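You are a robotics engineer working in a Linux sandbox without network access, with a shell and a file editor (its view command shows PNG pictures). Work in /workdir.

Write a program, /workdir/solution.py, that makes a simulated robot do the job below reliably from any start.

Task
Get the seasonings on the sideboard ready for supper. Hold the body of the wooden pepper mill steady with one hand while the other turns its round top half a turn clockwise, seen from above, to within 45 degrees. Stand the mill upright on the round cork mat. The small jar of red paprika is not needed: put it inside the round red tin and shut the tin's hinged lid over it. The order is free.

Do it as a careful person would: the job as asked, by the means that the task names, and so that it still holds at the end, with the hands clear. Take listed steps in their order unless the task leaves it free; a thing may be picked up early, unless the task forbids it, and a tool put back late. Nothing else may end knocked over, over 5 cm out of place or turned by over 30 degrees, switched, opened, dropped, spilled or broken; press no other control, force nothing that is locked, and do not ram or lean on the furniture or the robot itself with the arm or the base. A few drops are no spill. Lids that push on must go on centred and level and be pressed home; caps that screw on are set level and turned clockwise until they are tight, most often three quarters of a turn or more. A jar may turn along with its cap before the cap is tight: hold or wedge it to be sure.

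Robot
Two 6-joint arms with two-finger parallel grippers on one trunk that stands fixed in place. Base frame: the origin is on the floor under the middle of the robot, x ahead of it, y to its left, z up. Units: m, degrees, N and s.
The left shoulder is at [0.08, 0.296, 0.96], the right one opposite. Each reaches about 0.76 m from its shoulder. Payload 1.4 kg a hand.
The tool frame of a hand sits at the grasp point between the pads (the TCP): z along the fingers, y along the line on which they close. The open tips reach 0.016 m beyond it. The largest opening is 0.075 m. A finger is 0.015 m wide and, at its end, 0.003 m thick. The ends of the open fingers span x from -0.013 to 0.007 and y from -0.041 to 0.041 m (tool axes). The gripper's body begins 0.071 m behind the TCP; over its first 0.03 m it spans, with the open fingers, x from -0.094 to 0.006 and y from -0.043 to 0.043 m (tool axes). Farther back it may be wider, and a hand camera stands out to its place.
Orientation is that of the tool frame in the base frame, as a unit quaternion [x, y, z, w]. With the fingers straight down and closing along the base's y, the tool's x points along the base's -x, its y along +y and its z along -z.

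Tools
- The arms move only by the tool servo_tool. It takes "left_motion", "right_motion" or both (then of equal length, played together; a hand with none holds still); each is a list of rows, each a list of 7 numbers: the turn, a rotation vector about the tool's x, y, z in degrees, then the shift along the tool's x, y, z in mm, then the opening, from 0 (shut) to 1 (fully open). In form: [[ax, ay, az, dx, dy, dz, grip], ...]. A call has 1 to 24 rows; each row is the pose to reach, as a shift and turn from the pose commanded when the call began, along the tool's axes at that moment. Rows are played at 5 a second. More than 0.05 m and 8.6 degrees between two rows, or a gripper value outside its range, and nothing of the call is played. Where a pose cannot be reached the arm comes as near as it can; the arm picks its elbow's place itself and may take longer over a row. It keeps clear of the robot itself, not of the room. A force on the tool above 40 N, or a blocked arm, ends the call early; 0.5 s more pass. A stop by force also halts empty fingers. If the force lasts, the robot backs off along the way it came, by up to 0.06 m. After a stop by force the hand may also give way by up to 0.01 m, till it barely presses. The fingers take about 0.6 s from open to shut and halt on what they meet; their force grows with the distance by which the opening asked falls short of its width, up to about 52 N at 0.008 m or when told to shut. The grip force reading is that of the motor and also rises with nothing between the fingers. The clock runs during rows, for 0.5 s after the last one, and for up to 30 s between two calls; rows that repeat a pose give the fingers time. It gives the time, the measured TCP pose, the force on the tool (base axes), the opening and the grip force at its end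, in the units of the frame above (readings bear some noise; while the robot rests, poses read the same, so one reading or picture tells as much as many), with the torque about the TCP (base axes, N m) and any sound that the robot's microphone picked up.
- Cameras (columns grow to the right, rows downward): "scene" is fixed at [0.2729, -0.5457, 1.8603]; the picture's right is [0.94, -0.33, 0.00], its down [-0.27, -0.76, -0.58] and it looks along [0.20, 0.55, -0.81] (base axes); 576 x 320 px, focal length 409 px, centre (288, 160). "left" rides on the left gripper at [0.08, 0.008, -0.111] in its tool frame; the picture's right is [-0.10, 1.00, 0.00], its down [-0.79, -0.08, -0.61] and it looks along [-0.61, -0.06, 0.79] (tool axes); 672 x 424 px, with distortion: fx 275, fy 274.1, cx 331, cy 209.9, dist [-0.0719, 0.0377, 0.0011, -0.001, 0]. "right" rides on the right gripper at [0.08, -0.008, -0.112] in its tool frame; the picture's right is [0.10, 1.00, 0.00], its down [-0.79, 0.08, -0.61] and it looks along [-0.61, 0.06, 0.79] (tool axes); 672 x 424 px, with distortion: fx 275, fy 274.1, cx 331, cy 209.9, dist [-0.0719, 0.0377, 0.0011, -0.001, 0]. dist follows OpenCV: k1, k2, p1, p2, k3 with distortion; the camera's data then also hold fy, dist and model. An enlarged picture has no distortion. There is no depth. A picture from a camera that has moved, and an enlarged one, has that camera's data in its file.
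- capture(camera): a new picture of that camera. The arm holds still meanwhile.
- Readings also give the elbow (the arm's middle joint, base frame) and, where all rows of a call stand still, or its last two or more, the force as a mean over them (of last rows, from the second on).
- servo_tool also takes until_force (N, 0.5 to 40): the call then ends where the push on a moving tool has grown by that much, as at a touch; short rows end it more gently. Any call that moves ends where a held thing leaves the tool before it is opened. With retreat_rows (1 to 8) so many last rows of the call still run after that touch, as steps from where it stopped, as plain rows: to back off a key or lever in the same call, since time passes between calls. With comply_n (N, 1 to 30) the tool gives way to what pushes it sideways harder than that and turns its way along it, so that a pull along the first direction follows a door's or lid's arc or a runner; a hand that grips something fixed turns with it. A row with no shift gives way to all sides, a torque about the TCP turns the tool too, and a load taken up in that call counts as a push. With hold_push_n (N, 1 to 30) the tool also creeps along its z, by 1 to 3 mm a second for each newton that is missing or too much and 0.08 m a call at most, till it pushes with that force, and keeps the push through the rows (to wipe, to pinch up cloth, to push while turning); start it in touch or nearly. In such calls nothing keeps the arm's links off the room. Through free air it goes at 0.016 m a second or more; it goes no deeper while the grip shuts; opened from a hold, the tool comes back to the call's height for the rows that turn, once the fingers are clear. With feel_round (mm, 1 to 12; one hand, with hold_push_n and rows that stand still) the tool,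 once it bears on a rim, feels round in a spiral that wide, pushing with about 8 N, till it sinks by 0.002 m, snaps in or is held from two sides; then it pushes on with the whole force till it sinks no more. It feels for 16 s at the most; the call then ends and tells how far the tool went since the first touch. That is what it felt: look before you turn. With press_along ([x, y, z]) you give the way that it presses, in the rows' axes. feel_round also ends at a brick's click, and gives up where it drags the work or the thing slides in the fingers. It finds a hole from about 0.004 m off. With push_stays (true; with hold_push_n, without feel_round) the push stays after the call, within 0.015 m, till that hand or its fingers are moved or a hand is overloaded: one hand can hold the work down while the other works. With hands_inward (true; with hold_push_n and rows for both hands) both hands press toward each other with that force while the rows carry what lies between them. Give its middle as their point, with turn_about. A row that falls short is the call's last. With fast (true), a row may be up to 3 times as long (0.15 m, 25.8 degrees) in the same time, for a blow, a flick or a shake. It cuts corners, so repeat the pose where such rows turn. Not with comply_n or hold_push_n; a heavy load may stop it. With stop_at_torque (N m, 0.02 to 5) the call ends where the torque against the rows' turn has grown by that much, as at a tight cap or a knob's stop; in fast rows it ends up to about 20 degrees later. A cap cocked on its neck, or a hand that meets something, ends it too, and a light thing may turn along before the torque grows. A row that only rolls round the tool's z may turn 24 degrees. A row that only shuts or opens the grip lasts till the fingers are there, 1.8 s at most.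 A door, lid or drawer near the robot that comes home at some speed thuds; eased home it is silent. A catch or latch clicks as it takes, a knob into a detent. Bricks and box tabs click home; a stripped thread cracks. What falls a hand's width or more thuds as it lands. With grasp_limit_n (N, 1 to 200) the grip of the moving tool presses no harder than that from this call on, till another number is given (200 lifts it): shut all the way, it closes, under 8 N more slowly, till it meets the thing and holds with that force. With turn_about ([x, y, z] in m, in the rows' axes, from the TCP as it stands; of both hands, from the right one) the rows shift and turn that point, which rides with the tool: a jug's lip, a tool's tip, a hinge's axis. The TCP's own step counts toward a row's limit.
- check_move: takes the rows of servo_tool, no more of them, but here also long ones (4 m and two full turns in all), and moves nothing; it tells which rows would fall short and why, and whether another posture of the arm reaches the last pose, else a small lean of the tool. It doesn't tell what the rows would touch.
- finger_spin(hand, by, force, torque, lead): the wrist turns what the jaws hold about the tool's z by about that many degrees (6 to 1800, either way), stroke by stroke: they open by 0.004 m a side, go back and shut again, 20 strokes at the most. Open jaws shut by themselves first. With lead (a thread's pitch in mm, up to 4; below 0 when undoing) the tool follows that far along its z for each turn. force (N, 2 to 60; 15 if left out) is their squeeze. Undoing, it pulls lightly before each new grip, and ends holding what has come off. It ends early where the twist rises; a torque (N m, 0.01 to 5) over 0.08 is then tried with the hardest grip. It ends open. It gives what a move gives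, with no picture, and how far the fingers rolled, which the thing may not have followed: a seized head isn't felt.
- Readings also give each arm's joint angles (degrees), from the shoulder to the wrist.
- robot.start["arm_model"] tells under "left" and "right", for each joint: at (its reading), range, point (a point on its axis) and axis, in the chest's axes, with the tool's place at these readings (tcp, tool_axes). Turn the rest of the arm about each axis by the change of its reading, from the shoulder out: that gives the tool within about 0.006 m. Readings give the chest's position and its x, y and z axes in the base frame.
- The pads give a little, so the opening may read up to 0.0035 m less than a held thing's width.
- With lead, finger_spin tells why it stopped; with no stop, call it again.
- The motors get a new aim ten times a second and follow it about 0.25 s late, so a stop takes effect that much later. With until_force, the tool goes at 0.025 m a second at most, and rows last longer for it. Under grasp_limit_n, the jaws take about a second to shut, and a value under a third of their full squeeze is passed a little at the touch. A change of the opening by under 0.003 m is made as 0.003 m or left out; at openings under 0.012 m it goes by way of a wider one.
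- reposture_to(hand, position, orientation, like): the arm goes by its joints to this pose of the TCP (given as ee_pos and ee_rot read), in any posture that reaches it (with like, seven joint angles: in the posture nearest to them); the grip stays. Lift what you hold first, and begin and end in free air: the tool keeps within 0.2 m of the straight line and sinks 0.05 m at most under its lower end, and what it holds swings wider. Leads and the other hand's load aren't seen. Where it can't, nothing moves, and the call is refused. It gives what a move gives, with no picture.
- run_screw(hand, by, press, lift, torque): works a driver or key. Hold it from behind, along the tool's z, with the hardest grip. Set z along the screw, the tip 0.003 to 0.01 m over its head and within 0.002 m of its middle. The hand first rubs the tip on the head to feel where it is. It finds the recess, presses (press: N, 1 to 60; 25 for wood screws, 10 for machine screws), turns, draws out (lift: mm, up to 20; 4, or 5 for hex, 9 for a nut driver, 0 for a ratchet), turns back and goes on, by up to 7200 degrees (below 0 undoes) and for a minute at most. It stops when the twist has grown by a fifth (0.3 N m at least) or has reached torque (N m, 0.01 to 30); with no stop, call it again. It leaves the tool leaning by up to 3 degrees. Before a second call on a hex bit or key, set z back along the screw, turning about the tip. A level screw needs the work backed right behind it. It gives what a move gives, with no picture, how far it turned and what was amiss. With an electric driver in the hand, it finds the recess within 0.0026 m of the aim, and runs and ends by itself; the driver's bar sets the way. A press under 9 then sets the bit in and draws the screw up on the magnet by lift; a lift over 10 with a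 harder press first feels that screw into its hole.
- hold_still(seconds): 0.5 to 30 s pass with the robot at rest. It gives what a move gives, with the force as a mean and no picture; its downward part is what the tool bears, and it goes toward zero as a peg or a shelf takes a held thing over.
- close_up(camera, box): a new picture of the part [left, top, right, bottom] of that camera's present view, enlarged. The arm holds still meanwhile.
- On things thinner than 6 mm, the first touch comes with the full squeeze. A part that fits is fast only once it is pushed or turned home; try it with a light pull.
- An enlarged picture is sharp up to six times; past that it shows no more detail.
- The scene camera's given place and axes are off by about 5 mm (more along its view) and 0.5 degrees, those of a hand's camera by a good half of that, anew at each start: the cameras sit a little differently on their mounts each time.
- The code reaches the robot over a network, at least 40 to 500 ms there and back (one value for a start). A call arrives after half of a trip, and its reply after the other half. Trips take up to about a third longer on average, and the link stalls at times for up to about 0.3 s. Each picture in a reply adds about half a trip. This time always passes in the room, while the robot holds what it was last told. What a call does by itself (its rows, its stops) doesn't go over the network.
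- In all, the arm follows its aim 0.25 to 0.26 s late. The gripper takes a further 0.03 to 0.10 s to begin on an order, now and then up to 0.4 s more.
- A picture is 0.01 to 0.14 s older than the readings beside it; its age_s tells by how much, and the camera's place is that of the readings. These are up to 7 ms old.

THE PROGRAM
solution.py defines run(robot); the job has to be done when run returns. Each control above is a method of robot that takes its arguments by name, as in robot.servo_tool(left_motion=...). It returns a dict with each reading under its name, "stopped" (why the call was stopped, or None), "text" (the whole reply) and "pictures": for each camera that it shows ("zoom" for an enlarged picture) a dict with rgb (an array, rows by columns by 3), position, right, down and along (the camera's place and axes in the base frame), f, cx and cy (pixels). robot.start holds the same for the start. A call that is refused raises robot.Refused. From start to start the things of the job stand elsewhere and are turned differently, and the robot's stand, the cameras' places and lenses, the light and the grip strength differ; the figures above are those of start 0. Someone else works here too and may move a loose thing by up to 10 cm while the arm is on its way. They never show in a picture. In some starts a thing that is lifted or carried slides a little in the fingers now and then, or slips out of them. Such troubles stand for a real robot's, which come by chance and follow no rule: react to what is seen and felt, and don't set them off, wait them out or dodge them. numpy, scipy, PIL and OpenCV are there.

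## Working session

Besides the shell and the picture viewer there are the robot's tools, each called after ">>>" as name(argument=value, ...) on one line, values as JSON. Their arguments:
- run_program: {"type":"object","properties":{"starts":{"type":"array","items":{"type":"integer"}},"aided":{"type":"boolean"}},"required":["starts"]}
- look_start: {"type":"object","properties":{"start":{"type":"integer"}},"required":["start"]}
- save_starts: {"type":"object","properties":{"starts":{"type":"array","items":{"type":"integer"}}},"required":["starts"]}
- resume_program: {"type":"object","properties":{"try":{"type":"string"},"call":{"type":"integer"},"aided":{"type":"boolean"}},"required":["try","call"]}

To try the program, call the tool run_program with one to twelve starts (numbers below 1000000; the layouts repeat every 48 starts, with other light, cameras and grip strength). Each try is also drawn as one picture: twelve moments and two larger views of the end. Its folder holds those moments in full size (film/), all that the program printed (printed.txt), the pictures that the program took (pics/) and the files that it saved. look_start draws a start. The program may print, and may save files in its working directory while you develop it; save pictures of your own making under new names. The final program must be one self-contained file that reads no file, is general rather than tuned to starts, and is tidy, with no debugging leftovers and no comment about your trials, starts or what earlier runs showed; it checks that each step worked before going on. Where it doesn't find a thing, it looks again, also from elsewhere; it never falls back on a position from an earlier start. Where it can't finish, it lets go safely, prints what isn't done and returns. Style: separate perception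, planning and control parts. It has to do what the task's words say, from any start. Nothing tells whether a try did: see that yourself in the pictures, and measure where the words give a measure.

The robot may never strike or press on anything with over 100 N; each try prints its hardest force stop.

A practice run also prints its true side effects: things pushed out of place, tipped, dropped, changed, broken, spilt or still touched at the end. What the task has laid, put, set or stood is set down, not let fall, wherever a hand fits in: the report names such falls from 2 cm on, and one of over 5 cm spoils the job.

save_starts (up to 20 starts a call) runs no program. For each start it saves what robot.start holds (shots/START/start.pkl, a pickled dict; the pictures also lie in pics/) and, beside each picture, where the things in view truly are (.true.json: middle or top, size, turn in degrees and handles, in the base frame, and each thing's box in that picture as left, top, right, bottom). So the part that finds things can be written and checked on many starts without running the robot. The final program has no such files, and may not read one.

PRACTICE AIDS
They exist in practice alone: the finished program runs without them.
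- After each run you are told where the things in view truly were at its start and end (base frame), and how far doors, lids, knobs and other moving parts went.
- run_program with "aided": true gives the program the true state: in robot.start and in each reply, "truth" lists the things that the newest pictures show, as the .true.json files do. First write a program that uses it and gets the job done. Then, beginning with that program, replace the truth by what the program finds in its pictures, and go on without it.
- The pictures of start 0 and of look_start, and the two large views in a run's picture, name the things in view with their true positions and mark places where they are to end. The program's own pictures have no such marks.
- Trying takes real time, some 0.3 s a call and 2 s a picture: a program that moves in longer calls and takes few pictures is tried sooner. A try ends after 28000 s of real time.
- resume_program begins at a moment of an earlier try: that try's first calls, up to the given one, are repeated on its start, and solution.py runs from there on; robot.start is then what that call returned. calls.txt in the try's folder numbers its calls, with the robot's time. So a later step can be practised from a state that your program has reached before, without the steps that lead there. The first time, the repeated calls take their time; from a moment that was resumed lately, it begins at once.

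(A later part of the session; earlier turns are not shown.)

```bash
cd /workdir; sed -n 1,420p src/10_perception.py
```

```text
# ======================================================================================
# Perception
# ======================================================================================

RED, WOOD = range(2)
COLOUR = {"tin": RED, "lid": RED, "mat": WOOD, "mill": WOOD, "jar": RED}
CONVINCING = {"tin": 0.68, "lid": 0.6, "mat": 0.7, "mill": 0.66, "jar": 0.48}  # how well a contour must be borne out
KNOWN, NEW, DOUBTED = 0.8, 1.0, 1.15  # the share of that asked at a thing's known place, a new one, one seen empty
TILE = 0.06  # side of the squares in which the sideboard is searched


def ramp(values, low, high):
    return np.clip((values - low) / (high - low), 0, 1)


def sample(image, pixels):
    """Interpolated values of an image at pixel positions; zero outside."""
    flat = pixels.reshape(-1, 2).astype(np.float32)
    grid = np.pad(flat, ((0, 512 - len(flat) % 512), (0, 0))).reshape(-1, 512, 2)
    values = cv2.remap(image, grid, None, cv2.INTER_LINEAR).reshape((-1,) + image.shape[2:])
    return values[:len(flat)].reshape(pixels.shape[:-1] + image.shape[2:])


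class Picture:
    """An undistorted, white-balanced picture with maps of how red and how wood-coloured each pixel is."""

    def __init__(self, camera, data):
        self.camera = camera
        self.focal = np.array([data["f"], data.get("fy", data["f"])])
        self.centre = np.array([data["cx"], data["cy"]]) - 0.5
        axes = Rotation.from_matrix(np.c_[data["right"], data["down"], data["along"]])
        self.given = pose(data["position"], axes.as_matrix())
        rgb = data["rgb"].astype(np.float32)
        if "dist" in data:
            lens = np.array([[self.focal[0], 0, self.centre[0]], [0, self.focal[1], self.centre[1]], [0, 0, 1]])
            rgb = cv2.undistort(rgb, lens, np.asarray(data["dist"]))
        self.size = np.array(rgb.shape[1::-1])
        patches = cv2.resize(rgb, None, fx=0.25, fy=0.25, interpolation=cv2.INTER_AREA).reshape(-1, 3) + 1
        patches = patches[patches.mean(1) >= np.percentile(patches.mean(1), 40)]
        tint = 1 - patches.min(1) / patches.max(1) + (patches.max(1) > 250)
        white = np.median(patches[tint <= np.percentile(tint, 60)], 0)
        self.rgb = rgb * (white.mean() / white)
        hue, saturation, value = cv2.split(cv2.cvtColor(cv2.GaussianBlur(self.rgb, (0, 0), 0.7), cv2.COLOR_RGB2HSV))
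        hue, lit = (hue + 180) % 360 - 180, ramp(value, 8, 25)
        red = lit * ramp(saturation, 0.25, 0.45) * ramp(hue, -25, -12) * ramp(hue, 19, 12)
        wood = lit * ramp(saturation, 0.2, 0.38) * ramp(hue, 12, 19) * ramp(hue, 62, 50)
        self.colours = np.dstack([red, wood]).astype(np.float32)

    def project(self, camera, points):
        """Pixel positions of points for a pose of the camera; points behind it land far outside."""
        local = apply(inverse(camera), points)
        return np.clip(local[..., :2] / np.maximum(local[..., 2:], 1e-3) * self.focal + self.centre, -3e3, 3e3)

    def inside(self, pixels, border):
        return np.all((pixels > border) & (pixels < self.size - 1 - border), -1)

    def stencil(self, camera, bodies):
        """A mask of the pixels covered by convex bodies, each given by points."""
        mask = np.zeros(self.size[::-1], np.uint8)
        for points in bodies:
            if apply(inverse(camera), points)[:, 2].max() > 0.01:
                corners = np.round(self.project(camera, points) * 8).astype(np.int32)
                cv2.fillConvexPoly(mask, cv2.convexHull(corners), 1, shift=3)
        return mask


class Shape:
    """A round thing's surface, sampled so that its contour from any side comes quickly."""

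    def __init__(self, name):
        self.name, outline = name, OUTLINES[name]
        self.step = 0.0015 if RADIUS[name] < 0.05 else 0.003
        runs = np.diff(outline, axis=0)
        normals = unit(np.c_[runs[:, 1], -runs[:, 0]])
        walls, rims = [], []
        for k, (corner, run, normal) in enumerate(zip(outline, runs, normals)):
            count = max(1, round(np.linalg.norm(run) / self.step))
            if abs(normal[0]) > 1e-3:
                walls += [[*(corner + run * (i + 0.5) / count), *normal] for i in range(count)]
            if k and runs[k - 1, 0] * run[1] > runs[k - 1, 1] * run[0]:
                angles = np.arange(0, 2 * np.pi, self.step / corner[0])
                rims += [[*corner, angle, *normals[k - 1], *normal] for angle in angles]
        self.walls, self.rims = np.array(walls).T, np.array(rims).T
        ring = heading(np.arange(32) * np.pi / 16)
        rings = [radius * ring + height * UP for radius, height in outline]
        self.slices = np.array([np.r_[lower, upper] for lower, upper in zip(rings, rings[1:])])

    def contour(self, picture, camera, frame, spacing=4):
        """Points of the contour some pixels apart, its outward normals in the picture, and the colours inside it."""
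        eye = apply(inverse(frame), camera[None, :3, 3])[0]
        range_, facing = max(np.hypot(*eye[:2]), 1e-6), np.arctan2(eye[1], eye[0])
        radius, height, out, up = self.walls
        cosine = (radius + up / out * (height - eye[2])) / range_
        radius, height, out, up, cosine = (np.tile(row[abs(cosine) < 1], 2)[:, None]
                                           for row in (radius, height, out, up, cosine))
        sides = heading(facing + np.arccos(cosine[:, 0]) * np.repeat([1, -1], len(cosine) // 2))
        radii, heights, angle, out0, up0, out1, up1 = self.rims
        across, above = range_ * np.cos(angle - facing) - radii, eye[2] - heights
        keep = (across * out0 + above * up0 > 0) != (across * out1 + above * up1 > 0)
        round_ = heading(angle[keep])
        points = np.r_[radius * sides + height * UP, radii[keep, None] * round_ + heights[keep, None] * UP]
        outward = np.r_[out * sides + up * UP, (out0 + out1)[keep, None] * round_ + (up0 + up1)[keep, None] * UP]
        normals = np.cross(np.r_[out * UP - up * sides, np.cross(UP, round_)], points - eye)
        normals *= np.sign((normals * outward).sum(1))[:, None]
        stride = max(1.0, spacing * np.linalg.norm(eye) / picture.focal[0] / self.step)
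        pick = np.arange(0, len(points), stride).astype(int)
        points, normals = points[pick], unit((normals[pick] @ frame[:3, :3].T @ camera[:3, :3])[:, :2])
        colours = np.full(len(points), COLOUR[self.name])
        if self.name == "jar":
            colours[points[:, 2] > JAR_CAP] = WOOD
        return apply(frame, points), normals, colours


SHAPES = {name: Shape(name) for name in OUTLINES}
BALL = unit(np.array([(x, y, z) for x in (-1, 0, 1) for y in (-1, 0, 1) for z in (-1, 0, 1) if x or y or z], float))


def colour_at(maps, pixels, colours):
    return np.choose(colours, np.moveaxis(sample(maps, pixels), -1, 0))


def contrast(maps, pixels, normals, colours, reach):
    """How much more of its own colour lies just inside each point of a contour than just outside."""
    return colour_at(maps, pixels - reach * normals, colours) - colour_at(maps, pixels + reach * normals, colours)


def find_edges(picture, pixels, normals, colours, reach):
    """The likeliest edge within reach along each normal: its place, and how clear it is from 0 to 1."""
    steps = np.arange(-reach - 3, reach + 3.1, 0.5)
    lines = pixels[:, None] + steps[:, None] * normals[:, None]
    rgb = sum(sample(picture.rgb, lines + side * normals[:, None, ::-1] * [1, -1]) for side in (-1, 0, 1)) / 3
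    own = colour_at(picture.colours, lines, colours[:, None])
    change = rgb[:, 8:-4] - rgb[:, 4:-8]
    grey = change.mean(-1, keepdims=True)
    slope = np.sqrt(((change - grey) ** 2 + 0.07 * grey ** 2).sum(-1)) / (rgb.mean((1, 2))[:, None] + 30)
    merit = slope * (0.1 + own[:, :-12]) * (1.4 - own[:, 12:]) * np.exp(-0.5 * (steps[6:-6] / reach) ** 2)
    rows, best = np.arange(len(pixels))[:, None], merit.argmax(1)
    for _ in range(4):
        best = np.clip(best, 1, slope.shape[1] - 2)
        before, peak, after = slope[rows, best[:, None] + [-1, 0, 1]].T
        offset = steps[6:-6][best] + 0.5 * np.clip((before - after) / np.minimum(2 * (before - 2 * peak + after), -1e-9),
                                                   -1, 1)
        best = best + np.argmax([before, peak, after], 0) - 1
    return pixels + offset[:, None] * normals, np.minimum(merit.max(1) / 0.08, 1)


def spreads(shift, angle):
    """Six standard deviations from millimetres and degrees."""
    return np.r_[np.broadcast_to(shift, 3) / 1000, np.broadcast_to(angle, 3) * DEG]


class Belief:
    """Where the things, the cameras and the hands truly are: a Kalman filter fed with contours.

    An arm is off by its joints' offsets and by a shift, measured at the pose that it starts in, which both last,
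    and by a sway, which changes as it moves.
    """

    PARTS = ["scene", *OUTLINES,
             *(f"{side} {part}" for side in ("left", "right") for part in ("joints", "shift", "sway", "mount"))]
    SWAY = spreads(1.3, 0.25)
    RESTING = spreads([30, 30, 0.3], [0, 0, 15])
    HELD, SLID = spreads([4, 0.7, 4], [1, 5, 1]), spreads([6, 1.5, 6], [4, 8, 4])

    def __init__(self, arms, start):
        self.arms = arms  # kept as they truly are, for planning
        self.models = copy.deepcopy(arms)  # as the readings have them
        self.slot = {part: slice(6 * k, 6 * k + 6) for k, part in enumerate(self.PARTS)}
        self.mean, self.covariance = np.zeros(6 * len(self.PARTS)), np.zeros((6 * len(self.PARTS),) * 2)
        self.anchors = {}  # thing: (the hand that holds it or a fixed pose, its pose seen from there)
        self.joints, self.tools, self.openings = {}, {}, {}  # each arm's latest readings
        self.reset("scene", spreads([5, 5, 10], 0.6))
        for side in arms:
            self.reset(side + " joints", np.array([0.5, 0.5, 0.5, 3.5, 2.5, 3]) * DEG)
            self.reset(side + " shift", spreads([4, 4, 2.5], 0))
            self.reset(side + " mount", spreads([2, 2, 3.5], 0.35))
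            self.reset(side + " sway", self.SWAY)
        self.set_lid(LID_OPEN, 2 * DEG)
        self.note(start)
        self.first_joints = dict(self.joints)

    def copy(self):
        other = copy.copy(self)
        other.mean, other.covariance, other.anchors = self.mean.copy(), self.covariance.copy(), dict(self.anchors)
        return other

    def adopt(self, other):
        self.mean, self.covariance, self.anchors = other.mean, other.covariance, other.anchors
        for side, arm in self.arms.items():
            arm.offsets = self.mean[self.slot[side + " joints"]].copy()
            arm.base = self.models[side].base + self._shift(side, self.mean)

    def reset(self, part, deviations, keep=0.0):
        """Forgets what is known of a part, all of it or all but a share."""
        slot = self.slot[part]
        self.mean[slot] *= keep
        self.covariance[slot, :] *= keep
        self.covariance[:, slot] *= keep
        self.covariance[slot, slot] += np.diag((1 - keep ** 2) * deviations ** 2)

    def loosen(self, part, deviations):
        self.covariance[self.slot[part], self.slot[part]] += np.diag(deviations ** 2)

    def note(self, reply):
        """Takes in the arms' readings."""
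        for side, arm in self.arms.items():
            joints = arm.read_joints(reply)
            moved = np.linalg.norm(joints - self.joints.get(side, joints))
            self.reset(side + " sway", self.SWAY, keep=np.exp(-moved / 0.5))
            self.loosen(side + " joints", np.full(6, 0.06 * DEG * np.sqrt(moved)))
            self.joints[side], self.openings[side] = joints, reply[side + "_width"]
            self.tools[side] = pose(reply[side + "_ee_pos"], Rotation.from_quat(reply[side + "_ee_rot"]).as_matrix())

    def set_lid(self, angle, deviation):
        self.reset("lid", np.r_[deviation, np.zeros(5)])
        self.mean[self.slot["lid"].start] = angle

    def set_resting(self, name, frame, deviations=RESTING):
        self.anchors[name] = pose(frame[:3, 3]), pose(np.zeros(3), frame[:3, :3])
        self.reset(name, deviations)

    def set_held(self, name, side):
        """The jaws have shut on a thing, which centres it between them."""
        grip = inverse(self.tool(side)) @ self.frames()[name]
        squaring = turn(np.cross(grip[:3, 2], grip[:3, 2] * [1, 0, 1]))
        self.anchors[name] = side, pose(grip[:3, 3] * [1, 0, 1], squaring @ grip[:3, :3])
        self.reset(name, self.HELD)

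    def set_slid(self, name, way):
        """A held thing has slid down in the jaws by about so much since they shut."""
        self.reset(name, self.SLID)
        self.mean[self.slot[name]][:3] = -way * self.anchors[name][1][:3, 2]

    def holder(self, name):
        parent = self.anchors.get(name, (None,))[0]
        return parent if isinstance(parent, str) else None

    def load(self, side):
        """What a hand holds and its pose in the hand, or None."""
        for name in self.anchors:
            if self.holder(name) == side:
                return name, nudge(self.mean[self.slot[name]]) @ self.anchors[name][1]
        return None

    def place(self, name):
        return self.frames()[name][:3, 3]

    @property
    def lid_angle(self):
        return self.mean[self.slot["lid"].start]

    def _shift(self, side, state):
        model, first = self.models[side], self.first_joints[side]
        drift = model.tool(first + state[..., self.slot[side + " joints"]]) - model.tool(first)
        return state[..., self.slot[side + " shift"]][..., :3] - drift[..., :3, 3]

    def error(self, side, joints, state=None):
        """The motion that takes a hand from where it is read at these joint angles to where it is."""
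        state, model = self.mean if state is None else state, self.models[side]
        tool = shifted(model.tool(joints + state[..., self.slot[side + " joints"]]), self._shift(side, state))
        return tool @ nudge(state[..., self.slot[side + " sway"]]) @ inverse(model.tool(joints))

    def tool(self, side, state=None):
        return self.error(side, self.joints[side], state) @ self.tools[side]

    def bulk(self, side):
        arm = self.arms[side]
        return arm.groups(self.joints[side] + arm.offsets, self.openings[side])

    def camera(self, picture, state=None):
        state, side = self.mean if state is None else state, picture.camera
        if side == "scene":
            return picture.given @ nudge(state[..., self.slot["scene"]])
        return self.error(side, self.joints[side], state) @ picture.given @ nudge(state[..., self.slot[side + " mount"]])

    def frames(self, state=None):
        state = self.mean if state is None else state
        frames = {name: (self.tool(parent, state) if isinstance(parent, str) else parent)
                  @ nudge(state[..., self.slot[name]]) @ local for name, (parent, local) in self.anchors.items()}
        if "tin" in frames:
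            frames["lid"] = lid_frame(frames["tin"], state[..., self.slot["lid"].start])
        return frames


@dataclass
class Fit:
    """The outcome of matching the belief to one picture."""

    belief: Belief
    surprise: float  # squared size of the belief's change, in standard deviations
    quality: dict  # thing: how well the picture bears out the part of its contour that is in view
    visible: dict  # thing: that part's share

    def shows(self, name, demand=KNOWN):
        return (self.surprise < 50 and self.visible.get(name, 0) > (0.25 if demand == KNOWN else 0.4)
                and self.quality[name] > CONVINCING[name] * demand)

    def lacks(self, name):
        """Whether the thing's place is in good view and plainly empty."""
        return self.visible.get(name, 0) > 0.6 and self.quality[name] < 0.5 * CONVINCING[name]

    def seen(self):
        return {name for name in self.visible if self.shows(name)}

    def missing(self):
        """The things that the picture should show, but doesn't."""
        return {name for name, share in self.visible.items() if share > 0.45} - self.seen()


class Matcher:
    """Matches a belief to one picture."""

    def __init__(self, picture, belief, edge):
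        self.picture = picture
        camera = belief.camera(picture)
        self.screens = []  # what hides things: (distance from the camera, mask)
        for side in belief.arms:
            groups = belief.bulk(side)[:Arm.CAMERA_GROUP] if side == picture.camera else belief.bulk(side)
            for count, (centres, radii) in enumerate(groups):
                swell = 0.008 if side != picture.camera else 0.002 if count < 2 else 0.011
                points = (centres[:, None] + (radii[:, None, None] + swell) * BALL).reshape(-1, 3)
                self.screens.append((np.linalg.norm(centres - camera[:3, 3], axis=1).min() - 0.03,
                                     picture.stencil(camera, [points])))
        if edge is not None and camera[2, 3] < TOP + 0.003:
            front = np.concatenate([edge.points(np.linspace(-0.7, 0.7, 57)) + rise * UP for rise in (0.003, -0.03, -0.1)])
            front = front[apply(inverse(camera), front)[:, 2] > 0.005]
            self.screens.append((0.0, picture.stencil(camera, [front] if len(front) else [])))

    def screen(self, distance):
        mask = np.zeros(self.picture.size[::-1], np.uint8)
        for near, cover in self.screens:
            if near < distance:
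                mask |= cover
        return mask

    def contours(self, belief, state, names, border):
        """Per thing, the part of its contour that is in view, and that part's share.

        A part is given by points, normals, colours, and how telling the points are: little against their own colour.
        """
        picture, camera, frames = self.picture, belief.camera(self.picture, state), belief.frames(state)
        distance = {name: np.linalg.norm(middle(name, frame) - camera[:3, 3]) for name, frame in frames.items()}
        masks = {name: picture.stencil(camera, apply(frame, SHAPES[name].slices)) for name, frame in frames.items()}
        covered, parts, shares = np.zeros(picture.size[::-1], np.uint8), {}, {}
        for name in sorted(frames, key=lambda each: distance[each] + (each == "mat")):
            if name in names:
                points, normals, colours = SHAPES[name].contour(picture, camera, frames[name])
                pixels = picture.project(camera, points)
                beside = {other: sample(mask, pixels + 2.5 * normals) > 0 for other, mask in masks.items()}
                hidden = covered | self.screen(distance[name])
                keep = ~beside[name] & picture.inside(pixels, border) & (apply(inverse(camera), points)[:, 2] > 0.02)
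                keep &= sample(hidden, pixels + 2 * normals) + sample(hidden, pixels - 2 * normals) == 0
                telling = np.where(np.any([beside[other] & (colours == COLOUR[other]) for other in masks], 0), 0.25, 1)
                if keep.sum() >= 6:
                    parts[name] = points[keep], normals[keep], colours[keep], telling[keep]
                    shares[name] = keep.sum() / (~beside[name]).sum()
            covered |= masks[name]
        return parts, shares

    def flow(self, belief, state, parts, root):
        """The contour points' pixels, and how they move with each column of the covariance's root."""
        states = state + np.r_[np.zeros((1, len(state))), 1e-3 * root.T]
        cameras, frames = belief.camera(self.picture, states), belief.frames(states)
        pixels = np.concatenate([self.picture.project(inverse(frames[name]) @ cameras,
                                                      apply(inverse(frames[name][0]), points))
                                 for name, (points, *_) in parts.items()], 1)
        return pixels[0], np.moveaxis(pixels[1:] - pixels[0], 0, -1) / 1e-3

    def align(self, belief, names, root):
        """A rough match by colours alone, for when the belief is many pixels off."""
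        parts, _ = self.contours(belief, belief.mean, names, -30)
        if not parts:
            return np.zeros(root.shape[1])
        pixels, flow = self.flow(belief, belief.mean, parts, root)
        _, normals, colours, _ = (np.concatenate(column) for column in zip(*parts.values()))
        weights = np.concatenate([np.full(len(points), len(points) ** -0.5) for points, *_ in parts.values()])
        _, sizes, axes = np.linalg.svd(flow.reshape(-1, root.shape[1]) / np.sqrt(len(pixels)), full_matrices=False)
        axes = axes[:8][sizes[:8] > 1.0]
        if sizes[0] < 2.5:
            return np.zeros(root.shape[1])
        flow, reach = flow @ axes.T, np.clip(sizes[0] / 4, 3, 6)
        maps = cv2.GaussianBlur(self.picture.colours, (0, 0), reach / 2)

        def judge(rows):
            moved = pixels + np.einsum("pak,nk->npa", flow, rows)
            match = contrast(maps, moved, normals, colours, reach) * self.picture.inside(moved, reach + 2)
            score = match @ weights / weights.sum() - 0.008 * (rows ** 2).sum(1)
            return score, score

        seeds = np.random.default_rng(0).normal(0, 1.3, (int(min(8 * sizes[0] ** 2, 3000)), len(axes)))
        bound = np.full(len(axes), 3.5)
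        return search(judge, -bound, bound, first=1, rounds=16, brood=100, seeds=[seeds, 0 * bound])[0] @ axes

    def fit(self, belief, names, rough=True):
        """The belief's update by the contours of these things."""
        values, vectors = np.linalg.eigh(belief.covariance)
        root = (vectors * np.sqrt(np.maximum(values, 0)))[:, values > 1e-13]
        steps = self.align(belief, names, root) if rough else np.zeros(root.shape[1])
        for reach in (8, 5, 3, 2, 2):
            state = belief.mean + root @ steps
            parts, shares = self.contours(belief, state, names, reach + 4)
            if not parts:
                return Fit(belief, 0.0, {}, {})
            points, normals, colours, telling = (np.concatenate(column) for column in zip(*parts.values()))
            pixels, flow = self.flow(belief, state, parts, root)
            edges, clear = find_edges(self.picture, pixels, normals, colours, reach)
            slopes = np.einsum("pak,pa->pk", flow, normals)
            gaps = ((edges - pixels) * normals).sum(1) + slopes @ steps
            scale = self.picture.focal[0] / np.linalg.norm(points - belief.camera(self.picture, state)[:3, 3], axis=1)
            noise = np.hypot(0.6, 0.0005 * scale)
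            for _ in range(4):
                misses = (gaps - slopes @ steps) / np.maximum(noise, reach / 3)
                weights = clear / (1 + misses ** 2) ** 2 / (2 * noise) ** 2
                information = slopes.T @ (weights[:, None] * slopes) + np.eye(len(steps))
                steps = np.linalg.solve(information, slopes.T @ (weights * gaps))
        borne = (clear * (abs(gaps - slopes @ steps) < 1.3 * noise)
                 + contrast(self.picture.colours, pixels, normals, colours, np.maximum(2.5, 0.003 * scale)[:, None])) / 2
        owners = np.repeat(list(parts), [len(part[0]) for part in parts.values()])
        after = belief.copy()
        after.mean, after.covariance = belief.mean + root @ steps, root @ np.linalg.solve(information, root.T)
```

```bash
cd /workdir; sed -n 420,640p src/10_perception.py
```

```text
        after.mean, after.covariance = belief.mean + root @ steps, root @ np.linalg.solve(information, root.T)
        quality = {name: np.average(borne, weights=telling * (owners == name)) for name in parts}
        return Fit(after, steps @ steps, quality, shares)

    def places(self, belief, name, others, tiles):
        """The likeliest poses of a thing that rests on one of the tiles, judged by the colours that others leave."""
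        picture, camera, frames = self.picture, belief.camera(self.picture), belief.frames()
        taken = picture.stencil(camera, [body for other in others for body in apply(frames[other], SHAPES[other].slices)])
        free = picture.colours * (1 - cv2.dilate(taken, np.ones((3, 3), np.uint8)))[..., None]
        blurred = {reach: cv2.GaussianBlur(free, (0, 0), reach / 2) for reach in (2, 4, 8)}
        grid = np.stack(np.meshgrid(*[np.arange(-5.5, 6) * TILE / 12] * 2, [0.0]), -1).reshape(-1, 3)

        def scores(part, frame):
            scale = picture.focal[0] / np.linalg.norm(frame[:3, 3] - camera[:3, 3])
            reach = min(blurred, key=lambda each: abs(each - 0.005 * scale))
            points, normals, colours = SHAPES[part].contour(picture, camera, frame, 0.2 * RADIUS[part] * scale)
            pixels = picture.project(camera, points + grid[:, None])
            match = contrast(blurred[reach], pixels, normals, colours, reach) * picture.inside(pixels, reach + 2)
            return match.sum(1) / max(len(points), 1)

        probes = tiles[:, None] + np.concatenate([grid + share * HEIGHT[name] * UP for share in (0.2, 0.5, 0.8)])
        tiles = tiles[(sample(blurred[2], picture.project(camera, probes))[..., COLOUR[name]].max(1) > 0.3)
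                      & (np.linalg.norm(tiles - camera[:3, 3], axis=1) > RADIUS[name] + 0.05)]
        attitudes = [np.eye(4), *lying_pose(name, np.zeros(3), np.arange(12 * (name == "jar")) * 30 * DEG)]
        tried = np.array([shifted(attitude, tile) for attitude in attitudes for tile in tiles]).reshape(-1, 4, 4)
        merit, found = np.array([scores(name, frame) for frame in tried]), []
        while merit.max(initial=0) > 0.12 and len(found) < 4 + (name == "jar"):
            best, shift = np.unravel_index(merit.argmax(), merit.shape)
            found.append((merit.max(), shifted(tried[best], grid[shift])))
            gaps = np.linalg.norm(middle(name, tried)[:, None] + grid - middle(name, found[-1][1]), axis=-1)
            merit[(gaps < RADIUS[name]) & (tried[:, None, :3, 2] @ tried[best, :3, 2] > 0.7)] = 0
        if name == "tin":
            azimuths, bodies, found = np.arange(36) * 10 * DEG, found, []
            for _, body in bodies:
                lids = lid_frame(pose(body[:3, 3], spin(2, azimuths)), belief.lid_angle)
                merit = scores("tin", body) + 0.7 * np.array([scores("lid", lid) for lid in lids])
                for _ in range(3):
                    way, shift = np.unravel_index(merit.argmax(), merit.shape)
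                    found.append((merit.max(), pose(body[:3, 3] + grid[shift], spin(2, azimuths[way]))))
                    merit[np.cos(azimuths - azimuths[way]) > 0.8] = -1
        return [frame for _, frame in sorted(found, key=lambda each: -each[0])[:5]]

    def lid_angles(self, belief):
        """The lid's opening angles, the likeliest first."""
        picture, camera, angles = self.picture, belief.camera(self.picture), np.arange(0, 106, 5) * DEG
        maps, merit = cv2.GaussianBlur(picture.colours, (0, 0), 1.5), []
        for lid in lid_frame(belief.frames()["tin"], angles):
            points, normals, colours = SHAPES["lid"].contour(picture, camera, lid)
            merit.append(contrast(maps, picture.project(camera, points), normals, colours, 3).mean())
        return angles[np.argsort(merit)[::-1]]

    def wood_in_tin(self, belief):
        """The wood-coloured area, in square metres, that shows through the tin's mouth."""
        picture, camera, frames = self.picture, belief.camera(self.picture), belief.frames()
        mouth = apply(frames["tin"], (RADIUS["tin"] - 0.008) * heading(np.arange(24) * np.pi / 12) + HEIGHT["tin"] * UP)
        distance = np.linalg.norm(mouth.mean(0) - camera[:3, 3])
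        if camera[2, 3] < mouth[0, 2] + 0.02:
            return 0.0
        others = [apply(frames[name], SHAPES[name].slices.reshape(-1, 3)) for name in {"lid", "mill"} & set(frames)]
        hidden = self.screen(distance) | picture.stencil(camera, [*others, apply(frames["lid"], KNOB + 0.02 * BALL)])
        wood = cv2.erode(picture.colours[..., WOOD], np.ones((2, 2), np.uint8))
        return wood[picture.stencil(camera, [mouth]) > hidden].sum() * (distance / picture.focal[0]) ** 2

    def edge_merit(self, belief, edges):
        """How clearly the picture shows the upper and the lower border of the sideboard's apron at these edges."""
        picture, camera = self.picture, belief.camera(self.picture)
        hidden = self.screen(np.inf) | picture.stencil(camera, [body for name, frame in belief.frames().items()
                                                                for body in apply(frame, SHAPES[name].slices)])
        free = cv2.erode(np.pad(1 - hidden[8:-8, 8:-8], 8), np.ones((7, 7), np.uint8))
        shade = np.log(cv2.GaussianBlur(picture.rgb[..., 2], (0, 0), 1.0) + 20)
        merit, along = 0.0, np.arange(-0.45, 0.6, 0.015)
        for drop, step in ((0.0, 0.05), (APRON, 0.2)):
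            lines = picture.project(camera, Edge(edges[:, :1], edges[:, 1:]).points(along) - drop * UP)
            normals = unit(np.gradient(lines, axis=1))[..., ::-1] * [1, -1]
            change = abs(sample(shade, lines + 1.5 * normals) - sample(shade, lines - 1.5 * normals))
            shown = sample(free, lines) * ((drop == 0) | (edges[:, :1] > camera[0, 3] + 0.03))
            merit += (np.tanh(change / step) * shown).sum(1) / (shown.sum(1) + 10)
        return merit


class Sight:
    """Takes pictures and keeps the belief up to date with them."""

    def __init__(self, robot, belief):
        self.robot, self.belief, self.edge = robot, belief, None
        self.scene = Picture("scene", robot.start["pictures"]["scene"])
        self.edges = np.stack(np.meshgrid(np.arange(0.3, 0.65, 0.002), np.arange(-6, 6.1, 0.5) * DEG), -1).reshape(-1, 2)
        self.edge_merits = {}
        self.absences = Counter()  # thing: how many pictures have been searched for it in vain since it was last seen
        self.empty_places = {"mill": [], "jar": []}  # where the small things have plainly not been since then
        self.matcher, self.joints = None, np.array(list(belief.joints.values()))  # at the latest picture

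    def await_rest(self):
        """The soft arms swing on for a while after a long move, by more than their readings tell."""
        for allowed in (10 * DEG, 0.15 * DEG, 0.15 * DEG, 0.15 * DEG):
            before, self.joints = self.joints, np.array(list(self.belief.joints.values()))
            if abs(self.joints - before).max() < allowed:
                break
            self.belief.note(self.robot.hold_still(seconds=0.5))

    def look(self, camera, *wanted):
        """Takes a picture and tells which things it shows; the wanted ones are searched for all over it."""
        self.await_rest()
        picture = Picture(camera, self.robot.capture(camera=camera)["pictures"][camera])
        return self.interpret(picture, wanted)

    def look_closely(self, point, *wanted):
        """The same with the scene camera's enlarged picture of what lies round a point."""
        self.await_rest()
        scale = self.scene.focal[0] / np.linalg.norm(point - self.scene.given[:3, 3])
        half = np.minimum(0.18 * scale / self.scene.size[1], 0.5) * self.scene.size
        middle = np.clip(self.scene.project(self.scene.given, point[None])[0], half, self.scene.size - half)
        reply = self.robot.close_up(camera="scene", box=np.r_[middle - half, middle + half].tolist())
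        return self.interpret(Picture("scene", reply["pictures"]["zoom"]), wanted)

    def interpret(self, picture, wanted):
        """Updates the belief by a picture, searches it for what is wanted or missing, and tells what it shows."""
        belief = self.belief
        self.matcher = Matcher(picture, belief, self.edge)
        fit = self._track()
        seen, missing = {name for name in fit.visible if self._trusts(fit, name, KNOWN)}, fit.missing()
        if seen:
            belief.adopt((fit if len(seen) == len(fit.visible) else self.matcher.fit(belief, seen)).belief)
        if "tin" in seen and "lid" not in seen and "lid" in (*missing, *wanted):
            seen |= self._find_lid()
        if {"tin", "lid"} & missing - seen:
            seen -= {"tin", "lid"}
        for name in THINGS:
            parts = {"tin", "lid"} if name == "tin" else {name}
            if belief.holder(name):
                seen |= self._find_held(name) if belief.holder(name) == picture.camera and name not in seen else set()
            elif parts & {*missing, *wanted} and not parts & seen:
                if name in self.empty_places and fit.lacks(name):
                    self.empty_places[name].append(belief.place(name))
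                seen |= self._find(name, parts, seen, fit.quality[name] if name in missing else 0.0)
                self.absences[name] += 1
        for name in seen:
            del self.absences[name]
            if name in self.empty_places and fit.shows(name, DOUBTED):
                self.empty_places[name].clear()
        return seen

    def _track(self):
        """Matches all things at their known places; if several fail, the hand may be farther off than thought."""
        belief, camera = self.belief, self.matcher.picture.camera
        for name in belief.anchors:
            belief.loosen(name, Belief.HELD if belief.holder(name) else spreads([0.4, 0.4, 0], 0))
        fit = self.matcher.fit(belief, belief.frames())
        if len(fit.missing()) > 1 and camera != "scene":
            doubter = belief.copy()
            doubter.loosen(camera + " sway", 5 * Belief.SWAY)
            second = self.matcher.fit(doubter, belief.frames())
            if len(second.seen()) > len(fit.seen()) + 1:
                belief.adopt(doubter)
                return second
        return fit

    def _trusts(self, fit, name, demand):
        doubted = any(np.linalg.norm(fit.belief.place(name) - place) < 0.025 for place in self.empty_places.get(name, ()))
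        return fit.shows(name, DOUBTED if doubted else demand)

    def _adopt_best(self, fits, names, demand=NEW):
        fits = [fit for fit in fits if all(self._trusts(fit, name, demand) for name in names)]
        if not fits:
            return set()
        self.belief.adopt(max(fits, key=lambda fit: sum((fit.quality[name] - 0.4) * fit.visible[name]
                                                        for name in names)).belief)
        return names

    def _tiles(self, name):
        """Where to search for a thing: near its last place, and the longer it has been away, the farther from it."""
        tiles = np.array([(x, y, TOP) for x in np.arange(0.33, 0.85, TILE) for y in np.arange(-0.6, 0.7, TILE)])
        frames = self.belief.frames()
        if self.edge is not None:
            tiles = tiles[abs(self.edge.depth(tiles) - 0.15) < 0.19]
        if name in frames:
            tiles = tiles[np.linalg.norm(tiles - frames[name][:3, 3], axis=1) < 0.15 + 0.03 * self.absences[name]]
        if name in ("mill", "jar") and "mat" in frames:
            tiles[np.linalg.norm(tiles - frames["mat"][:3, 3], axis=1) < RADIUS["mat"] - 0.02, 2] += HEIGHT["mat"]
        return tiles

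    def _find(self, name, parts, seen, old_quality):
        """Searches the picture for a thing. Another place than its old one has to fit clearly better."""
        fits, old = [], self.belief.frames().get(name, np.eye(4))
        for frame in self.matcher.places(self.belief, name, seen, self._tiles(name)):
            trial = self.belief.copy()
            trial.set_resting(name, frame)
            fit = self.matcher.fit(trial, parts, rough=False)
            if fit.quality.get(name, 0) > old_quality + 0.15 or np.linalg.norm(fit.belief.place(name) - old[:3, 3]) < 0.03:
                fits.append(fit)
        return self._adopt_best(fits, parts)

    def _find_held(self, name):
        fits = []
        for way in np.arange(0, 0.5 * HEIGHT[name], 0.012):
            trial = self.belief.copy()
            trial.set_slid(name, way)
            fits.append(self.matcher.fit(trial, {name}))
        return self._adopt_best([fit for fit in fits if fit.belief.place(name)[2] > TOP - 0.006], {name}, KNOWN)

    def _find_lid(self):
        fits = []
        for angle in self.matcher.lid_angles(self.belief)[:3]:
            trial = self.belief.copy()
            trial.set_lid(angle, 5 * DEG)
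            fits.append(self.matcher.fit(trial, {"lid"}, rough=False))
        return self._adopt_best(fits, {"lid"})

    def weigh_edge(self):
        """Lets the latest picture, in place of its camera's earlier one, have a say in where the front edge is."""
        camera = self.matcher.picture.camera
        self.edge_merits[camera] = self.matcher.edge_merit(self.belief, self.edges) * (0.5 if camera == "scene" else 1)
        merit = sum(self.edge_merits.values())
        for parent, _ in self.belief.anchors.values():
            merit = merit - (abs(Edge(*self.edges.T).depth(parent[:3, 3]) - 0.15) > 0.15)
        self.edge = Edge(*self.edges[merit.argmax()])
```

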